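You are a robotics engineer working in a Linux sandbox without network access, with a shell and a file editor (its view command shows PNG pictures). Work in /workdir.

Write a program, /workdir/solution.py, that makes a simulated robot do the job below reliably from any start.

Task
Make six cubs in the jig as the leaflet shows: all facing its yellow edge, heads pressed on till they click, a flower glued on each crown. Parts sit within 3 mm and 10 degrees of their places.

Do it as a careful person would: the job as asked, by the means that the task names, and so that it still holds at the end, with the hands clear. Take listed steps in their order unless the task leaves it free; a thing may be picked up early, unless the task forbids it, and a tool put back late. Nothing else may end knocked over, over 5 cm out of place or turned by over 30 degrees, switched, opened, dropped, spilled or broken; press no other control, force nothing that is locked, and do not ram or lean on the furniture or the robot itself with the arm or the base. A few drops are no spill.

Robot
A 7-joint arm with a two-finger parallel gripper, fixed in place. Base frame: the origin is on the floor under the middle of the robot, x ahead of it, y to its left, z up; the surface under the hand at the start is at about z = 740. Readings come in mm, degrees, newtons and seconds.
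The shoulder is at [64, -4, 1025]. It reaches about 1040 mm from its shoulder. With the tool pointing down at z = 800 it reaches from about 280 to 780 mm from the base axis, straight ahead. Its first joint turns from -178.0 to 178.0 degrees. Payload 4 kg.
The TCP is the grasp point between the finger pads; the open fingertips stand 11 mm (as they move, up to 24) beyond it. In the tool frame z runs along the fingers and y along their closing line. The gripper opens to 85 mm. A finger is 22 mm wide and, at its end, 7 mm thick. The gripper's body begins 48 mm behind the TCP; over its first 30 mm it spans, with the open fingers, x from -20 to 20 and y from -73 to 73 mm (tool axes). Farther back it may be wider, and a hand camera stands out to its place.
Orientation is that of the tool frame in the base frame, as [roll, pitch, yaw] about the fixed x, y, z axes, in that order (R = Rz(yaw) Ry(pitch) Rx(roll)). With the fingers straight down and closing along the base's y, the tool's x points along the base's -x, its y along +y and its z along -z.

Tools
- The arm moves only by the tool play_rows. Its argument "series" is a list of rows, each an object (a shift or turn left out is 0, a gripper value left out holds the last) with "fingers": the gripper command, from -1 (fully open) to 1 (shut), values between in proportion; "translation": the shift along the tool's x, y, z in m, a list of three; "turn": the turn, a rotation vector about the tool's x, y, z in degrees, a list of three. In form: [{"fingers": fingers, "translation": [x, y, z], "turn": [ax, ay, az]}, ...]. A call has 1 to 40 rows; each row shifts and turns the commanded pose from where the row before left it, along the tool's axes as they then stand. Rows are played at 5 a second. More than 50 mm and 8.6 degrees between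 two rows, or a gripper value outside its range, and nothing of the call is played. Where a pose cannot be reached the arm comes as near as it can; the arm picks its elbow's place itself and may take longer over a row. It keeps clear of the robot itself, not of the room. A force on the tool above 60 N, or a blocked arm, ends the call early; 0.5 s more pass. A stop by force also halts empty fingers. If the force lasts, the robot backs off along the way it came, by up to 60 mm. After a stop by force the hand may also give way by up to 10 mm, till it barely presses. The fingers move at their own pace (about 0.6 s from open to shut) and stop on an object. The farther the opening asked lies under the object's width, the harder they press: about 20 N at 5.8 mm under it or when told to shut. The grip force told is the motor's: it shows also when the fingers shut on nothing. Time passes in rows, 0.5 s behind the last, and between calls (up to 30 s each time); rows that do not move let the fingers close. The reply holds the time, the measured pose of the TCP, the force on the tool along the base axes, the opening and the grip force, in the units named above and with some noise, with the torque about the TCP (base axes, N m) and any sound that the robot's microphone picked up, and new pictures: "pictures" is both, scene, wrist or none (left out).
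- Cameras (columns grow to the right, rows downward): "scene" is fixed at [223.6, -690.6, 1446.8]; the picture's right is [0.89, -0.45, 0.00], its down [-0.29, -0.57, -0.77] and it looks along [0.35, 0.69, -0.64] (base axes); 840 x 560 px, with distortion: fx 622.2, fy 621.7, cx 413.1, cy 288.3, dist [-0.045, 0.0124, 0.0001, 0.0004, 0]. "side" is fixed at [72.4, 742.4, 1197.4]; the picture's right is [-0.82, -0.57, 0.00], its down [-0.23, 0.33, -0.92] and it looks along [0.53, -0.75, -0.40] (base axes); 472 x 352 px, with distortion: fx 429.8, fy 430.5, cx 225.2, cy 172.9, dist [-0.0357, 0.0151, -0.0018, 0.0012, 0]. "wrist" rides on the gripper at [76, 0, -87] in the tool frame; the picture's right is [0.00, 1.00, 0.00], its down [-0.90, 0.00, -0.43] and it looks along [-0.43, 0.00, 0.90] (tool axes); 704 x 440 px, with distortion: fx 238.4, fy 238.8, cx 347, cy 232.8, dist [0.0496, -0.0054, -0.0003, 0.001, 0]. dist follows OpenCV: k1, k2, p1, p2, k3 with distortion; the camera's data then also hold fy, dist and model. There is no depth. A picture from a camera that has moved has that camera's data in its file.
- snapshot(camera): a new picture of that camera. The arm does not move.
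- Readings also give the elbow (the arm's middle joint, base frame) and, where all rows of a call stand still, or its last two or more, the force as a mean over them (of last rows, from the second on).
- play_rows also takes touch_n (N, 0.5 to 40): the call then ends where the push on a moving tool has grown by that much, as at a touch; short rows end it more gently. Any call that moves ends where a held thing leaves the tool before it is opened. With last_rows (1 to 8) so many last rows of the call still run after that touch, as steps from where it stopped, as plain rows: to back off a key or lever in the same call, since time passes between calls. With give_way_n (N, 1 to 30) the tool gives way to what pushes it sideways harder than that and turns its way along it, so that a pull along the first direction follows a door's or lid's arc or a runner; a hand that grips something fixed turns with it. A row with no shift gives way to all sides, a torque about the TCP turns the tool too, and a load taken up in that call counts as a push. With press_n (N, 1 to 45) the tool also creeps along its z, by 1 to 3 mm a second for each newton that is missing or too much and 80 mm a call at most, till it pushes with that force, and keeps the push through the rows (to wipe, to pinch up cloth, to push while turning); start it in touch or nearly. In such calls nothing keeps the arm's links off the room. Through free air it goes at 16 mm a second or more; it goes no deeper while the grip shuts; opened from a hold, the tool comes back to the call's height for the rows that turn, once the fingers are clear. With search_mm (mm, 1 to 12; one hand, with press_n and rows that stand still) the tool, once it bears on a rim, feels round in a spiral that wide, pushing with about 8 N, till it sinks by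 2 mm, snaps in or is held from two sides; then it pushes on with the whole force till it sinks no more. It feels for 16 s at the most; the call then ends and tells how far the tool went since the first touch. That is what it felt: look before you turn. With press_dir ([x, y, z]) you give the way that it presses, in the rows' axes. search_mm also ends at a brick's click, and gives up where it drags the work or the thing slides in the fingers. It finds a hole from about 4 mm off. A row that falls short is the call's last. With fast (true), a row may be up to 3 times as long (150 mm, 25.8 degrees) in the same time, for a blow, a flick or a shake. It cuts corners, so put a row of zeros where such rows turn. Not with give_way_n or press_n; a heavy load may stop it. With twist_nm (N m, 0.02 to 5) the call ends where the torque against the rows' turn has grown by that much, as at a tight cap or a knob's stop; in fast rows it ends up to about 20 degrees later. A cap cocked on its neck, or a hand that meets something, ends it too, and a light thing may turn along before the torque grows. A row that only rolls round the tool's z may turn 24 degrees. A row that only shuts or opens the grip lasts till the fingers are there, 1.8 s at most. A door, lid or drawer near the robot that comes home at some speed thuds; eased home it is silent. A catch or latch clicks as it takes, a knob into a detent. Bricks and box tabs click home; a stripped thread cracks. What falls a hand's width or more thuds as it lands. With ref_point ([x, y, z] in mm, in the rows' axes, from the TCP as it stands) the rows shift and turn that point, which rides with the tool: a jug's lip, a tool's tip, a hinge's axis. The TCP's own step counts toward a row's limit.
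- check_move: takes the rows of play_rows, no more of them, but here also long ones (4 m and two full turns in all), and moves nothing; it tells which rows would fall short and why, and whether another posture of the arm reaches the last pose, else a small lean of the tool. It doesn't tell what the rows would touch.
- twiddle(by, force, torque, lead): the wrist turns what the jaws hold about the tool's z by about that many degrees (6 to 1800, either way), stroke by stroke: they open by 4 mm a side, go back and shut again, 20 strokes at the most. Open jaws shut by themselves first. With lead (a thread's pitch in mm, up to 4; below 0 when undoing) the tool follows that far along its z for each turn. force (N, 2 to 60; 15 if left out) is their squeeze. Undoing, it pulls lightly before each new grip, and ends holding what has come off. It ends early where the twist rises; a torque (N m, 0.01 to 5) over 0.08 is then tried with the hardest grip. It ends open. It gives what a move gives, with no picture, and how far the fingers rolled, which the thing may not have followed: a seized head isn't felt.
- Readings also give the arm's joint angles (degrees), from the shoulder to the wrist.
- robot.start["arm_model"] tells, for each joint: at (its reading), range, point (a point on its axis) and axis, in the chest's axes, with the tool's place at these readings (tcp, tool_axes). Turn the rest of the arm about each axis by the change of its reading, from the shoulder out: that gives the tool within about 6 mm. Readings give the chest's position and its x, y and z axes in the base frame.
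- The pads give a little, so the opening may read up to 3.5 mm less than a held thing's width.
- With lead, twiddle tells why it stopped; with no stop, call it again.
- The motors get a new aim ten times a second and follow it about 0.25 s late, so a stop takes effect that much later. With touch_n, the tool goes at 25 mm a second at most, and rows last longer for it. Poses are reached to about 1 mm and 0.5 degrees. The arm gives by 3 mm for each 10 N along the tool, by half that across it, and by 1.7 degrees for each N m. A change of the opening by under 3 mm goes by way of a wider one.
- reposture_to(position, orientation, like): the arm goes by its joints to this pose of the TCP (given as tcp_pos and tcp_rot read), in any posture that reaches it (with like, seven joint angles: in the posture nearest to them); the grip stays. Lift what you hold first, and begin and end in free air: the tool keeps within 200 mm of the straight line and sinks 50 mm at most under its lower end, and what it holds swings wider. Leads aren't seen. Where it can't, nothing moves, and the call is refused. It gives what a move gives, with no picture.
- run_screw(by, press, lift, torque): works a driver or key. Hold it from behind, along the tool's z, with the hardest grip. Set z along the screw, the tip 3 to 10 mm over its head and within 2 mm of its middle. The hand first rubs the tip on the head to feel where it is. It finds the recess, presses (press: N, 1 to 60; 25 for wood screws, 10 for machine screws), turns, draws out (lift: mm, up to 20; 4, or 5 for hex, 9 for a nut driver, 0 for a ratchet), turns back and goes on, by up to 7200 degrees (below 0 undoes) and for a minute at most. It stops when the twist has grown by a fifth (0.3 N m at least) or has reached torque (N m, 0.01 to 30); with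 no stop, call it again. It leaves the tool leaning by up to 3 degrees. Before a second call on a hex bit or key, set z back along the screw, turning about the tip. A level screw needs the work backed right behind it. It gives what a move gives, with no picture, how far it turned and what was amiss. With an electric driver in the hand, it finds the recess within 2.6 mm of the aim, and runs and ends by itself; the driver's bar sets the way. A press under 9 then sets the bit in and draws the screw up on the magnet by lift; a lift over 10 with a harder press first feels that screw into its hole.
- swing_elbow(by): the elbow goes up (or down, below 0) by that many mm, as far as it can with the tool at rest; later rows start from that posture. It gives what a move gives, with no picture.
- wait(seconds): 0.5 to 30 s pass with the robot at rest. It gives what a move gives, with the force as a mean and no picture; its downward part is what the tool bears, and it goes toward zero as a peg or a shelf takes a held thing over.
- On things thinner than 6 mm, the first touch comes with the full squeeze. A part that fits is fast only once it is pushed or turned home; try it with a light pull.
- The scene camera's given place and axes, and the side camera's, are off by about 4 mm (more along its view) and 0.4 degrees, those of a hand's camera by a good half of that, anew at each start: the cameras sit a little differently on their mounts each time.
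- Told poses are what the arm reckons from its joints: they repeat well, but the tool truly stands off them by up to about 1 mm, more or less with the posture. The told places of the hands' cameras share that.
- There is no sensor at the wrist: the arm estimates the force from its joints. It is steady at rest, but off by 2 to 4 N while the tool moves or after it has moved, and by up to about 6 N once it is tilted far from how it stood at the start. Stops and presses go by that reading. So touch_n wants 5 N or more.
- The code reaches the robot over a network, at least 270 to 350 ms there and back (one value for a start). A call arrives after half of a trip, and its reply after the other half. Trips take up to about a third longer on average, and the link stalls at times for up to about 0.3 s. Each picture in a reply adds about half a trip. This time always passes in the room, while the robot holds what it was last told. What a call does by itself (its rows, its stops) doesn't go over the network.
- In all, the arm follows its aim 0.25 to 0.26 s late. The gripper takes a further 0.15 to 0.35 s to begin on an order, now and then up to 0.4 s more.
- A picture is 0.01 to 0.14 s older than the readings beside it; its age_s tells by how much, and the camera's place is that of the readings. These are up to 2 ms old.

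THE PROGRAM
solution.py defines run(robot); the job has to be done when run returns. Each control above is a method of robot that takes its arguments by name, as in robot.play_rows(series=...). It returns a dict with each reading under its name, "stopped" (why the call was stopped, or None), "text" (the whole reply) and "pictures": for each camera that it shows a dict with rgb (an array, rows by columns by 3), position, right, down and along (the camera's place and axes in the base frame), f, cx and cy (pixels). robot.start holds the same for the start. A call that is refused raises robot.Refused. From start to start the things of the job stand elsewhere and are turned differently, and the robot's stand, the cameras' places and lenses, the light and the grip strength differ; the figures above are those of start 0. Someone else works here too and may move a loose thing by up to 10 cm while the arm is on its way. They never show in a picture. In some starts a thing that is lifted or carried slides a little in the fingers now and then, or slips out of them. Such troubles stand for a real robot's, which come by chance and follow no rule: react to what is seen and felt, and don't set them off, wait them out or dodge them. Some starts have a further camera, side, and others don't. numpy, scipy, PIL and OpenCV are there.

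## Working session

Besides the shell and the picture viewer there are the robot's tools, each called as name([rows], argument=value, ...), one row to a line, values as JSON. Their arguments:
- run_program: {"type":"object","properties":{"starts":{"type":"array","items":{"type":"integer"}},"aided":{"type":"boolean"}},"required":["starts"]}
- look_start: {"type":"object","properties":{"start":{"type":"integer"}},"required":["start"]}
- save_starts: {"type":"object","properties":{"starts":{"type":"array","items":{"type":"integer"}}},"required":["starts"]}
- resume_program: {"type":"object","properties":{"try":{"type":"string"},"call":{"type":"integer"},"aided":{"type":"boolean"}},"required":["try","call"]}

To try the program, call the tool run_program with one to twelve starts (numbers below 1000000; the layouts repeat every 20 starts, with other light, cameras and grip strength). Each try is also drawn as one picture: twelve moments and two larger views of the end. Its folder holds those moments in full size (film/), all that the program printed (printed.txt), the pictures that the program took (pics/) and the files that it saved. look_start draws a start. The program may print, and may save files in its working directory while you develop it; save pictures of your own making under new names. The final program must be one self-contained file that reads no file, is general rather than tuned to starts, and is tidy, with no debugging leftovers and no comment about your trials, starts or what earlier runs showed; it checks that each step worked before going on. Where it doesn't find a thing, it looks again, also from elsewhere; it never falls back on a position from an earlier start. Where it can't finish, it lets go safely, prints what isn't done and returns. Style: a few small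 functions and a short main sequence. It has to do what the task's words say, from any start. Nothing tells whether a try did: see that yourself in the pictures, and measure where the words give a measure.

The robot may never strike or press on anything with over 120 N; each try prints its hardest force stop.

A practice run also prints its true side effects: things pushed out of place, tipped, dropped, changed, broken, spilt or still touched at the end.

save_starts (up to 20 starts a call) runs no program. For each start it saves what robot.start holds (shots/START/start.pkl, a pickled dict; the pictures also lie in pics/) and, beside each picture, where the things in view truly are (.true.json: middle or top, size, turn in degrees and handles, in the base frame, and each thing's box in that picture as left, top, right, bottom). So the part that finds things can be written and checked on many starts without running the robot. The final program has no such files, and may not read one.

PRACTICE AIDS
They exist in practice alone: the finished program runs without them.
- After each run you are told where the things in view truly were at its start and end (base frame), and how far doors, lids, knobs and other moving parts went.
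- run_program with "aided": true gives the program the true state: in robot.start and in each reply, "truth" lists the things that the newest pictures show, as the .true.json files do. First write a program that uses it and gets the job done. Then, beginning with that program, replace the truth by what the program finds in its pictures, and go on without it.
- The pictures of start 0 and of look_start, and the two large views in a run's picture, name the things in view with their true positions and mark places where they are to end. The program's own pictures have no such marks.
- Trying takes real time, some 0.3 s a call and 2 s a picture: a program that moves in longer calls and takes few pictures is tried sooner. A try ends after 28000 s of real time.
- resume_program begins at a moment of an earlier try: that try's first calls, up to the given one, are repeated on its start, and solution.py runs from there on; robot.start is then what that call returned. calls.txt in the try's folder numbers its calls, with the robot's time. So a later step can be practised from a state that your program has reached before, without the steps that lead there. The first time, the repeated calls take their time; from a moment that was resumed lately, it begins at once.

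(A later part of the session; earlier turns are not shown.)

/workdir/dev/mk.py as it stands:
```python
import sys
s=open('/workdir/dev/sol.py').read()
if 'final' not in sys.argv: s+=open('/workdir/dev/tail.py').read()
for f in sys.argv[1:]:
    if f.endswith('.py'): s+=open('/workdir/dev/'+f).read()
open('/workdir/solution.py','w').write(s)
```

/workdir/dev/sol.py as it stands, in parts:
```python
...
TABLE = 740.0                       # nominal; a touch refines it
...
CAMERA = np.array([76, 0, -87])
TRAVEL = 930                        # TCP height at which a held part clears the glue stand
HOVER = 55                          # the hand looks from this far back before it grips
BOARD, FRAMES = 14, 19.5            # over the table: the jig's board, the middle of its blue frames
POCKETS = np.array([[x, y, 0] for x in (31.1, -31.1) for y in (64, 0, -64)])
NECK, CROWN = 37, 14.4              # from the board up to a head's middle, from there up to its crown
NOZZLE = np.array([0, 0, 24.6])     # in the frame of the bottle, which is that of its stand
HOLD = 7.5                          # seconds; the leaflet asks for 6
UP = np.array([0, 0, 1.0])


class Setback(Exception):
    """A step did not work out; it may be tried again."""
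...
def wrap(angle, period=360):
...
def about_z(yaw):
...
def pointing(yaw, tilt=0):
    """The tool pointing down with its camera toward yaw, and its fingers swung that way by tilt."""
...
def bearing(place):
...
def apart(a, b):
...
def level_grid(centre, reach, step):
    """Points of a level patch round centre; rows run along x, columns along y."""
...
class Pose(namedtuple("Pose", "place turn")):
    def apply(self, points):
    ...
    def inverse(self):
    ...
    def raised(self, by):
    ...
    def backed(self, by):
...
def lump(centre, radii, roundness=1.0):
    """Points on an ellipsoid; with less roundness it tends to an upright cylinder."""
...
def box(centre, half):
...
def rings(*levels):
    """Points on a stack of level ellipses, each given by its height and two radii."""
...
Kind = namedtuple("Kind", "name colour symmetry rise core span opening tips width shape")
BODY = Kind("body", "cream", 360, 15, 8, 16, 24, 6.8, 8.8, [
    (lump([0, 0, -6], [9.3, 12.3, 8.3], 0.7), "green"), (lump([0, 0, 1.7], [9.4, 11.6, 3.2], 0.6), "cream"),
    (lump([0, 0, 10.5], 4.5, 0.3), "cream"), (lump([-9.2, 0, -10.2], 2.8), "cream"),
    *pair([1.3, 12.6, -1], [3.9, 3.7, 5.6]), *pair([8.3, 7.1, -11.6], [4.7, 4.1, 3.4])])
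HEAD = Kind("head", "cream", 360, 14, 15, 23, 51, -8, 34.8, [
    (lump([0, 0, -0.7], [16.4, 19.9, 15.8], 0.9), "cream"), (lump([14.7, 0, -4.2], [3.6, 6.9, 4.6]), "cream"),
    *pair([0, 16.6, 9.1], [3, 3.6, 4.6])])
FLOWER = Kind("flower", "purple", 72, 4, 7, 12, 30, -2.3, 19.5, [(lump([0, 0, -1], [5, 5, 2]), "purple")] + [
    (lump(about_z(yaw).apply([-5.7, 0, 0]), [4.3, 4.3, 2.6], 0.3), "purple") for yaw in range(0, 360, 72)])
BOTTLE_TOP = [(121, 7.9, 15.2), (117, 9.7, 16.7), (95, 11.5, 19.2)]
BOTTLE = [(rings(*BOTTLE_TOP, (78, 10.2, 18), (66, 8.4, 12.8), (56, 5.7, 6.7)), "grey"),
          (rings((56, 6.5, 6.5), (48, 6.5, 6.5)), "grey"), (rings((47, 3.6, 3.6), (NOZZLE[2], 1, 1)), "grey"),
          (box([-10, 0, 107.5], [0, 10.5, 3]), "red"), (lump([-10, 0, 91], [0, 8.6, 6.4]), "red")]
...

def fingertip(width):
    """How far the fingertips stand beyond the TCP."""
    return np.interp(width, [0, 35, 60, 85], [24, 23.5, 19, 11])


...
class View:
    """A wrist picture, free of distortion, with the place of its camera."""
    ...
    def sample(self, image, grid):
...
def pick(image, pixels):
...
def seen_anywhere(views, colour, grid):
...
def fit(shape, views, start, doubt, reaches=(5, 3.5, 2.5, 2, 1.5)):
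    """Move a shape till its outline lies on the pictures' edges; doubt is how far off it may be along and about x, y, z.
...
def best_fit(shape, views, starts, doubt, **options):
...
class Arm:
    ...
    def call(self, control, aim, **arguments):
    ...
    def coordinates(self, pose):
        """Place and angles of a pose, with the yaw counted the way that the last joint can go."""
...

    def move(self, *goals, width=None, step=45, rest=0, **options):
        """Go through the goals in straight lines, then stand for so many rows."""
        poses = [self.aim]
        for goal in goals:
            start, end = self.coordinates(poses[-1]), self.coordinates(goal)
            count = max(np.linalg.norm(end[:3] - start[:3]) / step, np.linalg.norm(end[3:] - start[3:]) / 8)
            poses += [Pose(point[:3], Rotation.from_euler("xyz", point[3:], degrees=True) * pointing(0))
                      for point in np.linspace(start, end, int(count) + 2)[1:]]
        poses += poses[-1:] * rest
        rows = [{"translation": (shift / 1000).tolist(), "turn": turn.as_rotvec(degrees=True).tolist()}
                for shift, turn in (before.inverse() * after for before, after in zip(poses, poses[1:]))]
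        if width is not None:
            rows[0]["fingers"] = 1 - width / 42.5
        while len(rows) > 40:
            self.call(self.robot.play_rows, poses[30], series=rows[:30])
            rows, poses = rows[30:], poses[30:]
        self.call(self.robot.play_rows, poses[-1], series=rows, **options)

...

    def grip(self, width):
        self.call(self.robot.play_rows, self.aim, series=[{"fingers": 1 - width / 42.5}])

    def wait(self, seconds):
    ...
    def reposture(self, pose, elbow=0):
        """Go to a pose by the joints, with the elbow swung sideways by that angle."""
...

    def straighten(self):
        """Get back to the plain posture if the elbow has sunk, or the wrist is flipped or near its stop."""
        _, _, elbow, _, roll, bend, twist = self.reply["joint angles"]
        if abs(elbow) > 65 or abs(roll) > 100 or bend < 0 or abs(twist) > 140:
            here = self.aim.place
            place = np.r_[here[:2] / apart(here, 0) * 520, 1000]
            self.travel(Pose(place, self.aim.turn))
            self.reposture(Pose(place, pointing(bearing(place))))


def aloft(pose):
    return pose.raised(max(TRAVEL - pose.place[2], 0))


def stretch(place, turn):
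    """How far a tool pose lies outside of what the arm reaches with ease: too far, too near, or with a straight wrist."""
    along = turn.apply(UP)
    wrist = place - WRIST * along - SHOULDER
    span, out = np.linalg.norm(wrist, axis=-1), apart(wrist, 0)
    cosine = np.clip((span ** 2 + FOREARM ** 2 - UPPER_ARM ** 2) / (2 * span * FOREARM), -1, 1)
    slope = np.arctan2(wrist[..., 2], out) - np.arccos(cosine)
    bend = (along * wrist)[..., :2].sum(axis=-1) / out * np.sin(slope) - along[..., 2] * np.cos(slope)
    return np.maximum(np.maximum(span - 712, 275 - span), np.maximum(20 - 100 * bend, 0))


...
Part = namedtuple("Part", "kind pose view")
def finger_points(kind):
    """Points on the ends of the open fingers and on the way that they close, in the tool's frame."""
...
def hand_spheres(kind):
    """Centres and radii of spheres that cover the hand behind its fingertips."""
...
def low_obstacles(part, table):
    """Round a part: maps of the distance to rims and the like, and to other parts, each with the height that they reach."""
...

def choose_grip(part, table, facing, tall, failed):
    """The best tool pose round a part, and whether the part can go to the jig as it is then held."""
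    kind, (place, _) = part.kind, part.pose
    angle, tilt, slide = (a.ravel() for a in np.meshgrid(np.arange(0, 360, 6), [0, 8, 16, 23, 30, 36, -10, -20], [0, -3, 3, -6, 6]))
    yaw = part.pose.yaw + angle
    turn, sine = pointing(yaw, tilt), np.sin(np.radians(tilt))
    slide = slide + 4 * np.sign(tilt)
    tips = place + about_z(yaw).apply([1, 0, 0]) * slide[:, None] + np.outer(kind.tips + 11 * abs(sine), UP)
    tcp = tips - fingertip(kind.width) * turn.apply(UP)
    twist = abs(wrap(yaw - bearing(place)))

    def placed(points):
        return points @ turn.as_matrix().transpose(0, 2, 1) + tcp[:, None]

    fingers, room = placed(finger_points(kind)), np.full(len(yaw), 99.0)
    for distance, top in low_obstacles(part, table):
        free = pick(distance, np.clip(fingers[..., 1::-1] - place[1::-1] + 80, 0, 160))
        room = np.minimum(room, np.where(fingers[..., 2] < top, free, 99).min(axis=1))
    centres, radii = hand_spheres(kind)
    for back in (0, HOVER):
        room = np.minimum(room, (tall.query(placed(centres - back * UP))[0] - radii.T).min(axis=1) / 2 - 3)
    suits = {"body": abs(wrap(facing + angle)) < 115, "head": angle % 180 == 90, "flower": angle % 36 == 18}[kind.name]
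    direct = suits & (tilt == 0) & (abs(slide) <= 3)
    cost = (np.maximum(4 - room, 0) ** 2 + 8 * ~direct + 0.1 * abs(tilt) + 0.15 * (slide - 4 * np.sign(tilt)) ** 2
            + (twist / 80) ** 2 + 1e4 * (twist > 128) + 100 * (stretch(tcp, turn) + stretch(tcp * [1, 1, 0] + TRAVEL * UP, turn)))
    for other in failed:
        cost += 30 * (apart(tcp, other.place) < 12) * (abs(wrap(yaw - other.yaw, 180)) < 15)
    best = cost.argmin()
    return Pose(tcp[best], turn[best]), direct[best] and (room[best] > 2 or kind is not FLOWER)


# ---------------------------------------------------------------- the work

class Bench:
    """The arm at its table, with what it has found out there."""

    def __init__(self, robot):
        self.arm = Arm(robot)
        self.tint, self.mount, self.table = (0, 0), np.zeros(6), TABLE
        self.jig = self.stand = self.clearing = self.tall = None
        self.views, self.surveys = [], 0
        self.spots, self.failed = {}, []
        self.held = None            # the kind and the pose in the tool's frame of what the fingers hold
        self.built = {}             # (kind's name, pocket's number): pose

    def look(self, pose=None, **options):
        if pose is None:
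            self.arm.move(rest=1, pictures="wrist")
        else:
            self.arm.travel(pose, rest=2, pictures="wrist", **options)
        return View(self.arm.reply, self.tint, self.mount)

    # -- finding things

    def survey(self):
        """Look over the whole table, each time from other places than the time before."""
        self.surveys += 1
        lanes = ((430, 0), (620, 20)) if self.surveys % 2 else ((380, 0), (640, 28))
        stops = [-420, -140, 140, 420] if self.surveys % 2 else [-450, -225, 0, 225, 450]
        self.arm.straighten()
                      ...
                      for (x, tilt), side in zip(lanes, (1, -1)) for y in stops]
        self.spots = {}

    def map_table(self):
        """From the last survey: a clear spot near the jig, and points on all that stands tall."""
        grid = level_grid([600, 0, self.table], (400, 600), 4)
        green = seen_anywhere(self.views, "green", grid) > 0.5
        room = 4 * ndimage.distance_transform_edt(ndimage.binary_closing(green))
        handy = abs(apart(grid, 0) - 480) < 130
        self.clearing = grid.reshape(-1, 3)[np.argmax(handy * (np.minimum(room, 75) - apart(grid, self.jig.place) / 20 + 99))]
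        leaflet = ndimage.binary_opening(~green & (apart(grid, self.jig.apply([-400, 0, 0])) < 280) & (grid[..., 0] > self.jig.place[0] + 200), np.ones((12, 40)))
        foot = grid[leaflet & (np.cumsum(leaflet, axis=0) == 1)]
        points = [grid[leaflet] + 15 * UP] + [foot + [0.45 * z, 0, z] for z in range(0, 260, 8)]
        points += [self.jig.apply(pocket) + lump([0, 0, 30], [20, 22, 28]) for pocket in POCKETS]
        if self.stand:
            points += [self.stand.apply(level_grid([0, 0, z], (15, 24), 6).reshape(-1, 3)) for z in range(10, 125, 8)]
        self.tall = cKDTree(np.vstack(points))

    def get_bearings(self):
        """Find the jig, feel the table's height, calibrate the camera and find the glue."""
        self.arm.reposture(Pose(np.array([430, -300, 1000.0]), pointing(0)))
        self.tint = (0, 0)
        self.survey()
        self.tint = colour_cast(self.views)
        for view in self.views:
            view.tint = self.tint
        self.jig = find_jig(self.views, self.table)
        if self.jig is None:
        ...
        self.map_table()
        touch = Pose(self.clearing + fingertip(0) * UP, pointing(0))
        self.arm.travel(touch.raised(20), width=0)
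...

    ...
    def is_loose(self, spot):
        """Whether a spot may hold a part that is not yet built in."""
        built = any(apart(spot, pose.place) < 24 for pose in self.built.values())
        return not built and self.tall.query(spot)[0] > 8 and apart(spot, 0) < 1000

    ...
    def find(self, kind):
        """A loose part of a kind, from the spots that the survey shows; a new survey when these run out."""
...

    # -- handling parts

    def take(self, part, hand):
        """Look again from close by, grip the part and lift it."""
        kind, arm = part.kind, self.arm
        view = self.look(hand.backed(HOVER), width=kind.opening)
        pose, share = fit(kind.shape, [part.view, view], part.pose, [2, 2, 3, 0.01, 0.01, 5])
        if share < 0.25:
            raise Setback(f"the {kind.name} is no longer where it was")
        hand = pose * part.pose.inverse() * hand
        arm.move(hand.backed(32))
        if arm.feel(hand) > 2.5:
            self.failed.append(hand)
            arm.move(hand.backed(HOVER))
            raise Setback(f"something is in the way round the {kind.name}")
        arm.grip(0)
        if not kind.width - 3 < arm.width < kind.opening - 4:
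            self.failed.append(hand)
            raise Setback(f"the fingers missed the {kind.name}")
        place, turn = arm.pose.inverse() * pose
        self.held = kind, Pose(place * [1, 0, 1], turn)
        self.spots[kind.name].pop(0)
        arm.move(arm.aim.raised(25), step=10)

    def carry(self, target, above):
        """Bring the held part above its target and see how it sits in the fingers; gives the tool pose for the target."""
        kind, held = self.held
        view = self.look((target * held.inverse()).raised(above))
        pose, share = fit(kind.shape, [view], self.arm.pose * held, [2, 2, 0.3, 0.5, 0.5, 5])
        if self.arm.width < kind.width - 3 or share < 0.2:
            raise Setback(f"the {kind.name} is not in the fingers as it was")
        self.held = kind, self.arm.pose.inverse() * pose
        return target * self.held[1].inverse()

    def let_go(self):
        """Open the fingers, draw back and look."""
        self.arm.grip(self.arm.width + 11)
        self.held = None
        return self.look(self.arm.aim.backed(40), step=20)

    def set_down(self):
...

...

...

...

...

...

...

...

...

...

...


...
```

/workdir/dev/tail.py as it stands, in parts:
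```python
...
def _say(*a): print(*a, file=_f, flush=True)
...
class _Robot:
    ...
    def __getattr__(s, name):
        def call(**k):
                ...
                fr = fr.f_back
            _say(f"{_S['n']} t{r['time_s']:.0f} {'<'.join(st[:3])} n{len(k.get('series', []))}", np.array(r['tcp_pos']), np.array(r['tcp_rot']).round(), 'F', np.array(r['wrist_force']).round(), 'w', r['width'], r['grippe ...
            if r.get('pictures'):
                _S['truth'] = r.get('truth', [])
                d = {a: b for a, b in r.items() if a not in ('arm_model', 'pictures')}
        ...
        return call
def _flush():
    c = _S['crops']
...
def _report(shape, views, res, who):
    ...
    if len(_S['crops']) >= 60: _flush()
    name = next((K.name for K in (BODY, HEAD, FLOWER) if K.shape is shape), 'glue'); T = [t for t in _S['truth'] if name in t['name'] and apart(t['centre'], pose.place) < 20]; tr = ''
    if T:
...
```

View /workdir/dev/a.png

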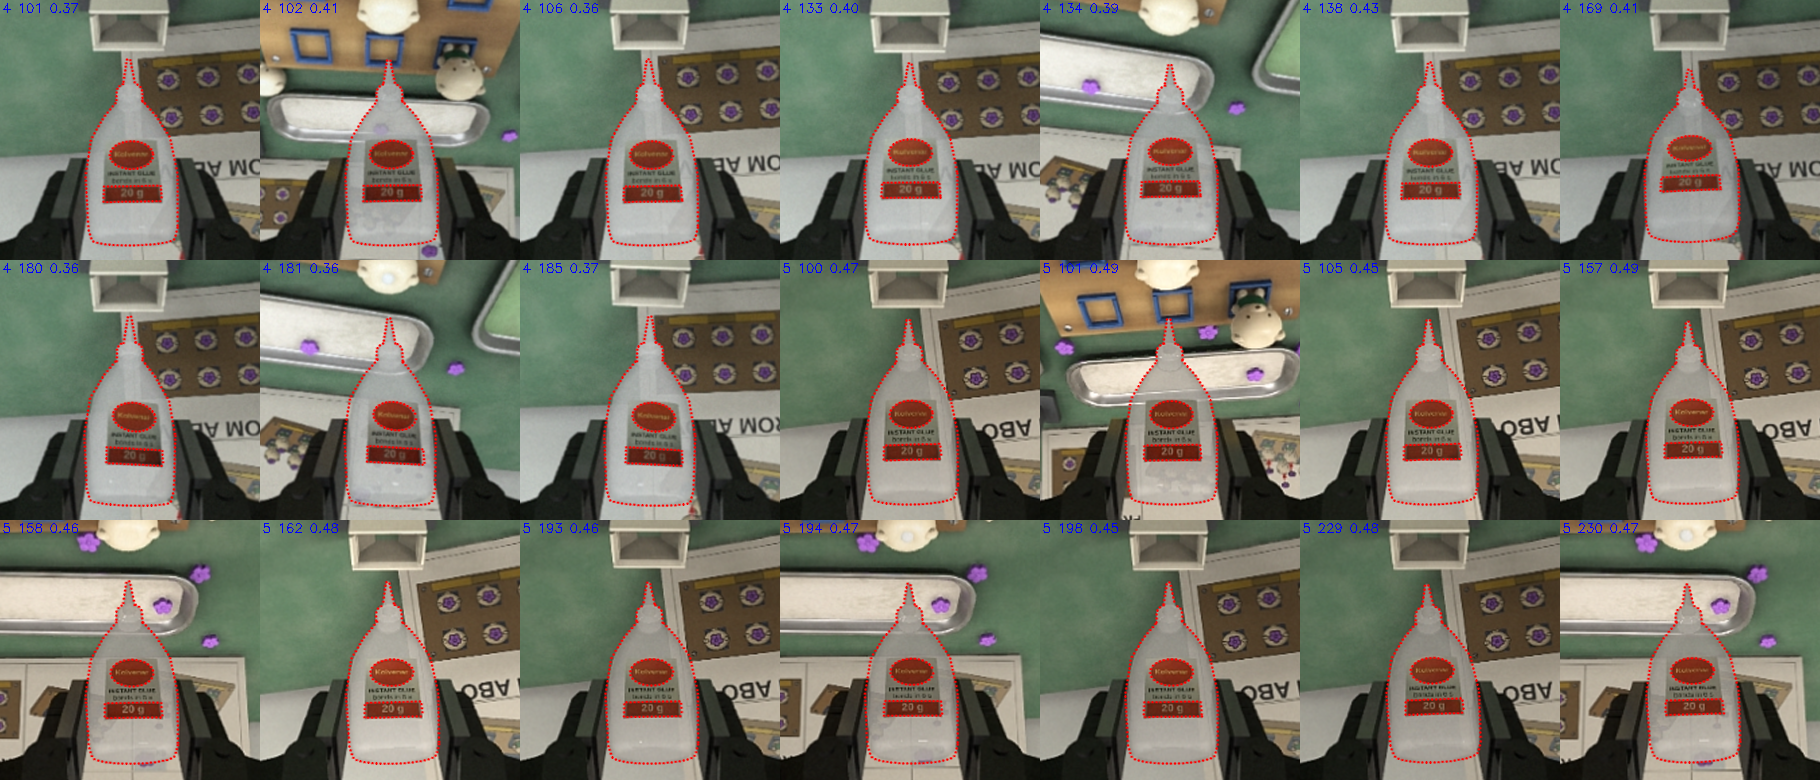

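```bash
cd /workdir/dev; cp sol.py sol_v2.py; python - <<'EOF'
s=open('sol.py').read()
def rep(a,b,n=1):
    global s
    assert s.count(a)==n,(s.count(a),a)
    s=s.replace(a,b)
def between(a,b,new):
    global s
    i=s.index(a); j=s.index(b,i) if b else len(s)
    s=s[:i]+new+s[j:]
rep('''NOZZLE = np.array([0, 0, 24.6])     # in the frame of the bottle, which is that of its stand
''','''NOZZLE = np.array([0, 0, -78.4])    # from where the bottle is gripped
''')
rep('''HOLD = 7.5                          # seconds; the leaflet asks for 6
''','''HOLD = 7.5                          # seconds; the leaflet asks for 6
FRESH = 38                          # seconds for which a dab is wet enough to go for a flower
''')
rep('''TRAVEL = 930                        # TCP height at which a held part clears the glue stand''','''TRAVEL = 930                        # TCP height at which the hand clears the glue stand''')
between('BOTTLE_TOP =','def fingertip','''BOTTLE = Kind("bottle", "grey", 360, 103, 0, 0, 60, -10, 36, [
    (rings((18, 7.9, 15.2), (14, 9.7, 16.7), (-8, 11.5, 19.2), (-25, 10.2, 18), (-37, 8.4, 12.8), (-47, 5.7, 6.7)), "grey"),
    (rings((-47, 6.5, 6.5), (-55, 6.5, 6.5)), "grey"), (rings((-56, 3.6, 3.6), (NOZZLE[2], 1, 1)), "grey"),
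    (box([-10, 0, 4.5], [0, 10.5, 3]), "red"), (lump([-10, 0, -12], [0, 8.6, 6.4]), "red")])
STAND = [(box([0, 0, 6.2], [30.7, 41.5, 6.2]), "dark"), (box([-24, 0, 12.5], [5.6, 17, 0]), "white"),
         (box([0, 0, 71.5], [14.6, 22.9, 14.3]), "cream"), (box([0, 0, 40], [14.7, 23.8, 29]), "dark"),
         (rings((121, 7.9, 15.2), (117, 9.7, 16.7), (95, 11.5, 19.2), (86, 10, 18)), "grey")]


def surface(kind):
    return np.vstack([points for points, _ in kind.shape])


''')
rep('"cream", 360, 15, 8, 16, 24, 6.8, 8.8','"cream", 360, 15, 8, 16, 24, 7.5, 8.8')
rep('12, 30, -2.3, 19.5','12, 30, -4, 19.5')
between('    def move(self, *goals','    def grip(self','''    def path(self, goals, step):
        """Poses on straight lines through the goals, from the commanded pose on."""
        poses = [self.aim]
        for goal in goals:
            start, end = self.coordinates(poses[-1]), self.coordinates(goal)
            count = max(np.linalg.norm(end[:3] - start[:3]) / step, np.linalg.norm(end[3:] - start[3:]) / 8)
            poses += [Pose(point[:3], Rotation.from_euler("xyz", point[3:], degrees=True) * pointing(0))
                      for point in np.linspace(start, end, int(count) + 2)[1:]]
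        return poses

    def move(self, *goals, width=None, step=45, rest=0, **options):
        """Go through the goals, then stand for so many rows."""
        poses = self.path(goals, step)
        poses += poses[-1:] * rest
        rows = [{"translation": (shift / 1000).tolist(), "turn": turn.as_rotvec(degrees=True).tolist()}
                for shift, turn in (before.inverse() * after for before, after in zip(poses, poses[1:]))]
        if width is not None:
            rows[0]["fingers"] = 1 - width / 42.5
        while len(rows) > 40:
            self.call(self.robot.play_rows, poses[30], series=rows[:30])
            rows, poses = rows[30:], poses[30:]
        self.call(self.robot.play_rows, poses[-1], series=rows, **options)

    def travel(self, goal, height=TRAVEL, **options):
        """Go to a pose by way of a height that clears what is on the table."""
        if apart(self.aim.place, goal.place) < 25 and (self.aim.turn.inv() * goal.turn).magnitude() < 0.3:
            return self.move(goal, **options)
        self.move(aloft(self.aim, height), aloft(goal, height), goal, **options)

    def feel(self, goal, force=6, step=10):
        """Go toward a pose till the tool touches something; gives how far above it the tool ended."""
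        self.move(goal, step=step, touch_n=force)
        return self.pose.place[2] - goal.place[2]

    def press(self, force):
        """From a touch, bear down with about that force."""
        for _ in range(3):
            missing = force - self.reply["wrist_force"][2]
            if missing > 1.5:
                self.move(self.aim.raised(-missing / 1.8))

''')
between('    def straighten(self','def stretch(','''    def straighten(self):
        """Get back to the plain posture if the elbow has sunk, or the wrist is flipped or near its stop."""
        _, _, elbow, _, roll, bend, twist = self.reply["joint angles"]
        if abs(elbow) > 65 or abs(roll) > 100 or bend < 0 or abs(twist) > 140:
            self.travel(Pose(inboard(self.aim.place).place, self.aim.turn))
            self.reposture(inboard(self.aim.place))


def aloft(pose, height=TRAVEL):
    return pose.raised(max(height - pose.place[2], 0))


def inboard(place):
    """A tool pose high up in free air, on the way to a place."""
    return Pose(np.r_[place[:2] * np.clip(apart(place, 0), 420, 600) / apart(place, 0), 990], pointing(bearing(place)))


''')
between('def choose_grip(','# ---------------------------------------------------------------- the work','''def choose_grip(part, table, facing, tall, failed):
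    """The best tool pose round a part, and whether the part can go to the jig as it is then held."""
    kind, (place, _) = part.kind, part.pose
    angle, tilt, slide = (a.ravel() for a in np.meshgrid(
        np.arange(0, 360, 6), [0, 8, 16, 23, 30, 36, 45, -10, -20], [0, -3, 3, -6, 6, -8, 8]))
    yaw = part.pose.yaw + angle
    turn, slope = pointing(yaw, tilt), np.radians(abs(tilt))
    tips = place + about_z(yaw).apply([1, 0, 0]) * slide[:, None] + np.outer(kind.tips + 11 * np.sin(slope), UP)
    tcp = tips - fingertip(kind.width) * turn.apply(UP)
    shallow = (11 * np.cos(slope) - slide * np.sign(tilt)) * np.tan(slope)
    twist = abs(wrap(yaw - bearing(place)))

    def placed(points):
        return points @ turn.as_matrix().transpose(0, 2, 1) + tcp[:, None]

    fingers, room = placed(finger_points(kind)), np.full(len(yaw), 99.0)
    for distance, top in low_obstacles(part, table):
        free = pick(distance, np.clip(fingers[..., 1::-1] - place[1::-1] + 80, 0, 160))
        room = np.minimum(room, np.where(fingers[..., 2] < top, free, 99).min(axis=1))
    centres, radii = hand_spheres(kind)
    for back in (0, HOVER):
        room = np.minimum(room, (tall.query(placed(centres - back * UP))[0] - radii.T).min(axis=1) / 2 - 3)
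    suits = {"body": abs(wrap(facing + angle)) < 115, "head": angle % 180 == 90, "flower": angle % 36 == 18}[kind.name]
    direct = suits & (tilt == 0) & (abs(slide) <= 3)
    reach = stretch(tcp, turn) + stretch((tcp - HOVER * turn.apply(UP)) * [1, 1, 0] + TRAVEL * UP, turn)
    cost = (np.maximum(4 - room, 0) ** 2 + 8 * ~direct + 0.1 * abs(tilt) + 0.06 * slide ** 2 + (twist / 80) ** 2
            + (0.1 if kind is HEAD else 1.5) * shallow ** 2 + 4 * (kind is FLOWER) * ~suits + 1e4 * (twist > 128) + 100 * reach)
    for other in failed:
        cost += 30 * (apart(tcp, other.place) < 12) * (abs(wrap(yaw - other.yaw, 180)) < 15)
    best = cost.argmin()
    return Pose(tcp[best], turn[best]), direct[best] and (room[best] > 2 or kind is not FLOWER)


''')
between('class Bench:','    # -- finding things','''class Bench:
    """The arm at its table, with what it has found out there."""

    def __init__(self, robot):
        self.arm = Arm(robot)
        self.tint, self.mount, self.table = (0, 0), np.zeros(6), TABLE
        self.jig = self.stand = self.leaflet = self.clearings = self.tall = None
        self.views, self.surveys = [], 0
        self.spots, self.failed = {}, []
        self.held = None            # the kind and the pose in the tool's frame of what the fingers hold
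        self.built = {}             # (kind's name, pocket's number): the part
        self.dabbed = {}            # pocket's number: the time of its last dab

    def look(self, pose=None, **options):
        if pose is None:
            self.arm.move(rest=1, pictures="wrist")
        else:
            self.arm.travel(pose, rest=2, pictures="wrist", **options)
        return View(self.arm.reply, self.tint, self.mount)

''')
between('        self.spots = {}\n\n    def map_table','    def get_bearings','''        self.spots = {}

    def map_table(self):
        """From the last survey: clear spots near the jig, and where the leaflet stands."""
        grid = level_grid([600, 0, self.table], (400, 600), 4)
        green = seen_anywhere(self.views, "green", grid) > 0.5
        room = 4 * ndimage.distance_transform_edt(ndimage.binary_closing(green))
        merit = (abs(apart(grid, 0) - 520) < 110) * (np.minimum(room, 75) - apart(grid, self.jig.place) / 20 + 99)
        self.clearings = []
        for _ in range(3):
            self.clearings.append(grid.reshape(-1, 3)[merit.argmax()])
            merit *= apart(grid, self.clearings[-1]) > 70
        behind = (apart(grid, self.jig.apply([-400, 0, 0])) < 280) & (grid[..., 0] > self.jig.place[0] + 200)
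        leaflet = ndimage.binary_opening(~green & behind, np.ones((12, 40)))
        foot = grid[leaflet & (np.cumsum(leaflet, axis=0) == 1)]
        self.leaflet = np.vstack([grid[leaflet] + 15 * UP] + [foot + [0.45 * z, 0, z] for z in range(0, 260, 8)])
        self.map_tall()

    def map_tall(self):
        """Points on all that the hand has to keep clear of."""
        points = [self.leaflet, self.jig.place] + [part.pose.apply(surface(part.kind)) for part in self.built.values()]
        if self.stand:
            points += [self.stand.apply(level_grid([0, 0, z], (15, 24), 6).reshape(-1, 3)) for z in range(10, 125, 8)]
        self.tall = cKDTree(np.vstack(points))

''')
rep('touch = Pose(self.clearing + ','touch = Pose(self.clearings[0] + ')
rep('''apart(spot, pose.place) < 24 for pose in self.built.values()''','''apart(spot, part.pose.place) < 20 for part in self.built.values()''')
between('    # -- handling parts',None,'''    # -- handling parts

    def take(self, part, hand):
        """Look again from close by, grip the part and lift it. A flower is so flat that the fingers feel for the floor."""
        kind, arm = part.kind, self.arm
        view = self.look(hand.backed(HOVER), width=kind.opening)
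        pose, share = fit(kind.shape, [part.view, view], part.pose, [2, 2, 3, 0.01, 0.01, 5])
        if share < 0.25:
            raise Setback(f"the {kind.name} is no longer where it was")
        hand = pose * part.pose.inverse() * hand
        arm.move(hand.backed(32))
        arm.feel(hand.backed(-7 * (kind is FLOWER)))
        early = arm.pose.place[2] - hand.place[2]
        if early > 3.5:
            self.failed.append(hand)
            raise Setback(f"something is in the way round the {kind.name}")
        if kind is FLOWER:
            pose = pose.raised(early)
            arm.move(hand.raised(early + 1))
        arm.grip(0)
        if not kind.width - 3 < arm.width < kind.opening - 4:
            self.failed.append(hand)
            raise Setback(f"the fingers missed the {kind.name}")
        place, turn = arm.pose.inverse() * pose
        self.held = kind, Pose(place * [1, 0, 1], turn)
        self.spots[kind.name].pop(0)
        arm.move(arm.aim.raised(25), step=10)

    def carry(self, hand, **options):
        """Bring the held thing to a tool pose, no higher than it takes to clear what stands on the way."""
        kind, held = self.held
        centres, radii = hand_spheres(kind)
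        load = held.apply(surface(kind)[::7])
        way = np.array([pose.apply(np.vstack([centres, load])) - pose.place[2] * UP for pose in self.arm.path([hand], 12)])
        height, radii = self.table + 42 - way[..., 2].min(), np.r_[radii.ravel(), 0 * load[:, 0]]
        while height < TRAVEL + 40 and (self.tall.query(way + height * UP, distance_upper_bound=70)[0] - radii).min() < 12:
            height += 8
        self.arm.travel(hand, height, step=35, **options)

    def see_held(self):
        """From the newest picture: how the held thing sits in the fingers."""
        kind, held = self.held
        view, pose = View(self.arm.reply, self.tint, self.mount), self.arm.pose * held
        if kind is BOTTLE:
            starts = [pose * Pose(np.array([0.4 * lean, 0, 0]), Rotation.from_euler("y", lean, degrees=True))
                      for lean in range(-10, 11, 5)]
            pose, share = best_fit(kind.shape, [view], starts, [3, 2, 1.5, 4, 5, 6], reaches=(6, 4, 3, 2, 1.5, 1.5))
        else:
            pose, share = fit(kind.shape, [view], pose, [2, 2, 0.3, 0.5, 0.5, 5])
        if self.arm.width < kind.width - 3 or share < 0.2:
            raise Setback(f"the {kind.name} is not in the fingers as it was")
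        self.held = kind, self.arm.pose.inverse() * pose

    def line_up(self, target, above):
        """Bring the held thing above its target and look at it; gives the tool pose that puts it there."""
        self.carry((target * self.held[1].inverse()).raised(above), rest=2, pictures="wrist")
        self.see_held()
        return target * self.held[1].inverse()

    def let_go(self):
        """Open the fingers, draw back and look."""
        self.arm.grip(self.arm.width + 11)
        self.held = None
        return self.look(self.arm.aim.backed(40), step=20)

    def set_down(self):
        """Stand the held part on a clear spot."""
        kind, held = self.held
        for spot in self.clearings:
            yaw = bearing(spot) - self.arm.pose.yaw + (self.arm.pose * held).yaw
            hands = [Pose(spot + kind.rise * UP, about_z(yaw + twist)) * held.inverse() for twist in (0, -45, 45, -80, 80, -110, 110)]
            hand = min(hands, key=lambda pose: stretch(*pose) + stretch(*pose.backed(40)))
            self.carry(hand.raised(25))
            if self.arm.feel(hand.raised(-4), force=5) < 11:
                self.let_go()
                return self.spots[kind.name].insert(0, spot)
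        raise Setback("no spot is clear")

    def fetch(self, kind):
        """A part and a grip on it that suits the jig. One that lies awkwardly is first moved to a clear spot."""
        for _ in range(3):
            part = self.find(kind)
            hand, direct = choose_grip(part, self.table, self.jig.yaw, self.tall, self.failed)
            if direct:
                return part, hand
            self.take(part, hand)
            self.set_down()
        raise Setback(f"no good grip on a {kind.name}")

    def check(self, kind, pocket, target, view):
        """Note a part as built in if the picture shows it in its place."""
        turned = Pose(target.place, about_z(target.yaw + 180))
        pose, share = best_fit(kind.shape, [view], [target, turned], [3, 3, 0.3, 0.5, 0.5, 8])
        if share < 0.22 or apart(pose.place, target.place) > 2.5 or abs(wrap(pose.yaw - target.yaw, kind.symmetry)) > 8:
            raise Setback(f"the {kind.name} does not sit as it should")
        self.built[kind.name, pocket] = Part(kind, Pose(pose.place, about_z(pose.yaw)), None)
        self.map_tall()

    def add_body(self, pocket):
        target = Pose(self.jig.apply(POCKETS[pocket] + [-1, 0, BOARD - FRAMES + BODY.rise]), self.jig.turn)
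        self.take(*self.fetch(BODY))
        hand = self.line_up(target, 25)
        self.arm.move(hand.raised(13))
        self.arm.feel(hand.raised(-1), force=5)
        self.check(BODY, pocket, target, self.let_go())

    def add_head(self, pocket):
        target = Pose(np.r_[self.built["body", pocket].pose.place[:2], self.table + BOARD + NECK], self.jig.turn)
        self.take(*self.fetch(HEAD))
        hand = self.line_up(target, 30)
        self.arm.move(hand.raised(14))
        self.arm.feel(hand.raised(-3), force=10, step=2.5)
        if "snap" not in str(self.arm.reply.get("heard")):
            raise Setback("the head did not click")
        self.check(HEAD, pocket, target, self.let_go())

    # -- glue

    def take_bottle(self):
        """Grip the bottle by its narrow sides, with the camera on the side of its label, and lift it out."""
        arm = self.arm
        grip = Pose(BOTTLE.rise * UP, pointing(180, -27)).backed(12)
        front = (self.stand * grip).backed(170)
        arm.travel(Pose(front.place, pointing(bearing(front.place), 15)), width=BOTTLE.opening)
        arm.reposture(front, elbow=45 if wrap(self.stand.yaw - bearing(self.stand.place)) > 5 else -45)
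        view = self.look((self.stand * grip).backed(HOVER))
        stand, share = fit(STAND, [view], self.stand, [5, 5, 0.3, 0.01, 0.01, 5], reaches=(9, 6, 4, 2.5, 1.5))
        if share < 0.25:
            raise Setback("the glue is no longer where it was")
        self.stand = stand
        if arm.feel(stand * grip) > 2.5:
            raise Setback("something is in the way round the bottle")
        arm.grip(32)
        if not BOTTLE.width - 3 < arm.width < BOTTLE.width + 4:
            raise Setback("the fingers missed the bottle")
        self.held = BOTTLE, arm.pose.inverse() * stand.raised(BOTTLE.rise)
        arm.move(arm.aim.raised(90), step=15)

    def return_bottle(self):
        arm = self.arm
        self.look(self.stand.raised(BOTTLE.rise + 90) * self.held[1].inverse(), height=self.table + 205)
        self.see_held()
        hand = self.stand.raised(BOTTLE.rise) * self.held[1].inverse()
        arm.move(hand.raised(45))
        if arm.feel(hand.raised(-2), force=5) > 10:
            raise Setback("the bottle does not go into its stand")
        arm.grip(BOTTLE.opening)
        self.held = None
        arm.move(arm.aim.backed(170))

    def dab(self, pocket, crown):
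        """Take the bottle, touch a crown with its nozzle and put it back."""
        arm = self.arm
        self.take_bottle()
        turn = pointing(bearing(crown) + np.copysign(165, arm.reply["joint angles"][6]), -27)

        def nozzle_at(height):
            return Pose(crown + height * UP - turn.apply(self.held[1].apply(NOZZLE)), turn)

        self.look(nozzle_at(40), height=self.table + 205)
        self.see_held()
        arm.move(nozzle_at(8))
        self.dabbed[pocket] = arm.reply["time_s"]
        if abs(arm.feel(nozzle_at(-6), force=5, step=2.5) - 6) > 4.5:
            raise Setback("the nozzle did not meet the crown")
        self.return_bottle()

    def add_flower(self, pocket):
        arm, head = self.arm, self.built["head", pocket].pose
        crown = head.place + CROWN * UP
        part, hand = self.fetch(FLOWER)
        if arm.reply["time_s"] > self.dabbed.get(pocket, -FRESH) + FRESH:
            self.dab(pocket, crown)
            arm.reposture(inboard(hand.place))
        self.take(part, hand)
        yaw = self.jig.yaw + 72 * round(wrap((arm.pose * self.held[1]).yaw - arm.pose.yaw - self.jig.yaw) / 72)
        target = Pose(crown + FLOWER.rise * UP, about_z(yaw))
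        hand = self.line_up(target, 25)
        arm.move(hand.raised(8))
        arm.feel(hand.raised(-5), force=5)
        arm.press(10)
        arm.wait(HOLD)
        before, _ = fit(HEAD.shape, [self.look(hand)], head, [1, 1, 1, 0.01, 0.01, 1])
        after, _ = fit(HEAD.shape, [self.look(hand.raised(4))], before.raised(2), [0.05, 0.05, 5, 0.01, 0.01, 0.01])
        arm.feel(hand.raised(-1), force=5)
        if after.place[2] - before.place[2] < 1.8:
            del self.dabbed[pocket]
            raise Setback("the flower did not stick")
        self.check(FLOWER, pocket, target, self.let_go())

    # -- the order of things

    def missing(self):
        return [(kind.name, pocket) for kind in (BODY, HEAD, FLOWER) for pocket in range(len(POCKETS))
                if (kind.name, pocket) not in self.built]

    def add_next(self):
        name, pocket = self.missing()[0]
        if pocket == 0 and name != "body" and name not in self.spots:
            self.survey()
            self.map_table()
        {"body": self.add_body, "head": self.add_head, "flower": self.add_flower}[name](pocket)

    def recover(self):
        """After a setback: put away what is held, and rise."""
        arm = self.arm
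        if self.held and arm.width > self.held[0].width - 3:
            self.return_bottle() if self.held[0] is BOTTLE else self.set_down()
        self.held = None
        arm.move(arm.aim.backed(HOVER), width=min(arm.width + 4, 85), step=20)


def attempt(bench, step):
    """Try a step till it works; gives what went wrong last, or None."""
    trouble = None
    for _ in range(6):
        try:
            if trouble:
                bench.recover()
            return step()
        except Setback as setback:
            trouble = setback
    return trouble


def run(robot):
    bench = Bench(robot)
    trouble = attempt(bench, bench.get_bearings)
    while bench.missing() and not trouble:
        trouble = attempt(bench, bench.add_next)
    attempt(bench, bench.recover)
    if trouble:
        print(f"Stopped: {trouble}. Not done:", ", ".join(f"{name} {pocket + 1}" for name, pocket in bench.missing()))
''')
open('sol.py','w').write(s)

t=open('tail.py').read()
t=t.replace("""            if r.get('pictures'):
""","""            _watch(r)
            if r.get('pictures'):
""")
t=t.replace("def _flush():","""def _watch(r):
    T = Pose(np.array(r['tcp_pos']), Rotation.from_euler('xyz', r['tcp_rot'], degrees=True))
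    if r['gripper_force'] > 3 and r['width'] > 3:
        for t in r.get('truth', []):
            p = T.inverse().apply(t['centre'])
            if np.linalg.norm(p - [0, 0, 22]) < 18: _say('      held', t['name'][-4:], p, 'tilt', t['tilt'], 'rel yaw', round(wrap(t['yaw'] - 90 - T.yaw)))
    if r.get('heard') and 'snap' not in str(r['heard']): print(f"{_S['n']}: heard", r['heard'])
_cg = choose_grip
def choose_grip(part, table, *a):
    hand, direct = _cg(part, table, *a); c = part.pose.place; g = level_grid([*c[:2], table + 10], 80, 1)
    im = cv2.resize(part.view.sample(part.view.rgb[:, :, ::-1].copy(), g).astype(np.uint8), (322, 322), interpolation=cv2.INTER_CUBIC)
    for (d, _), col in zip(low_obstacles(part, table), ((0, 0, 255), (255, 0, 0))):
        cv2.drawContours(im, cv2.findContours((cv2.resize(d, (322, 322)) < 0).astype(np.uint8), cv2.RETR_LIST, cv2.CHAIN_APPROX_NONE)[0], -1, col, 1)
    for p in hand.apply(finger_points(part.kind)):
        if p[2] < table + 38: cv2.circle(im, (int((p[1] - c[1] + 80.5) * 2), int((p[0] - c[0] + 80.5) * 2)), 1, (0, 255, 255) if p[2] < table + 17 else (255, 160, 0), -1)
    im = im[51:271, 51:271].copy(); cv2.putText(im, f"{_S['n']} t{180 - hand.lean:.0f} {'D' if direct else ''}", (2, 14), 0, .5, (0, 0, 0), 2)
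    _G.append(im); c = _G + [im * 0] * (-len(_G) % 8); cv2.imwrite('grips.jpg', np.vstack([np.hstack(c[i:i + 8]) for i in range(0, len(c), 8)]))
    return hand, direct
_G = []
def _flush():""")
t=t.replace("""{a: b for a, b in r.items() if a not in _KN and a != 'mean force'} or '')""","""{a: b for a, b in r.items() if a not in _KN and a != 'mean force' and not a.startswith('stopped')} or '')""")
t=t.replace("('STOP' if 'as much as was asked' in r['stopped'] else r['stopped'])","('STOP' if 'as much as was asked' in r['stopped'] else r['stopped'][:60])")
t=t.replace("for K in (BODY, HEAD, FLOWER) if","for K in (BODY, HEAD, FLOWER, BOTTLE) if")
open('tail.py','w').write(t)
EOF
python mk.py; cd ..; python -c "
import ast;ast.parse(open('solution.py').read())"; python -m pyflakes solution.py 2>/dev/null | head
```

```text
(no output)
```

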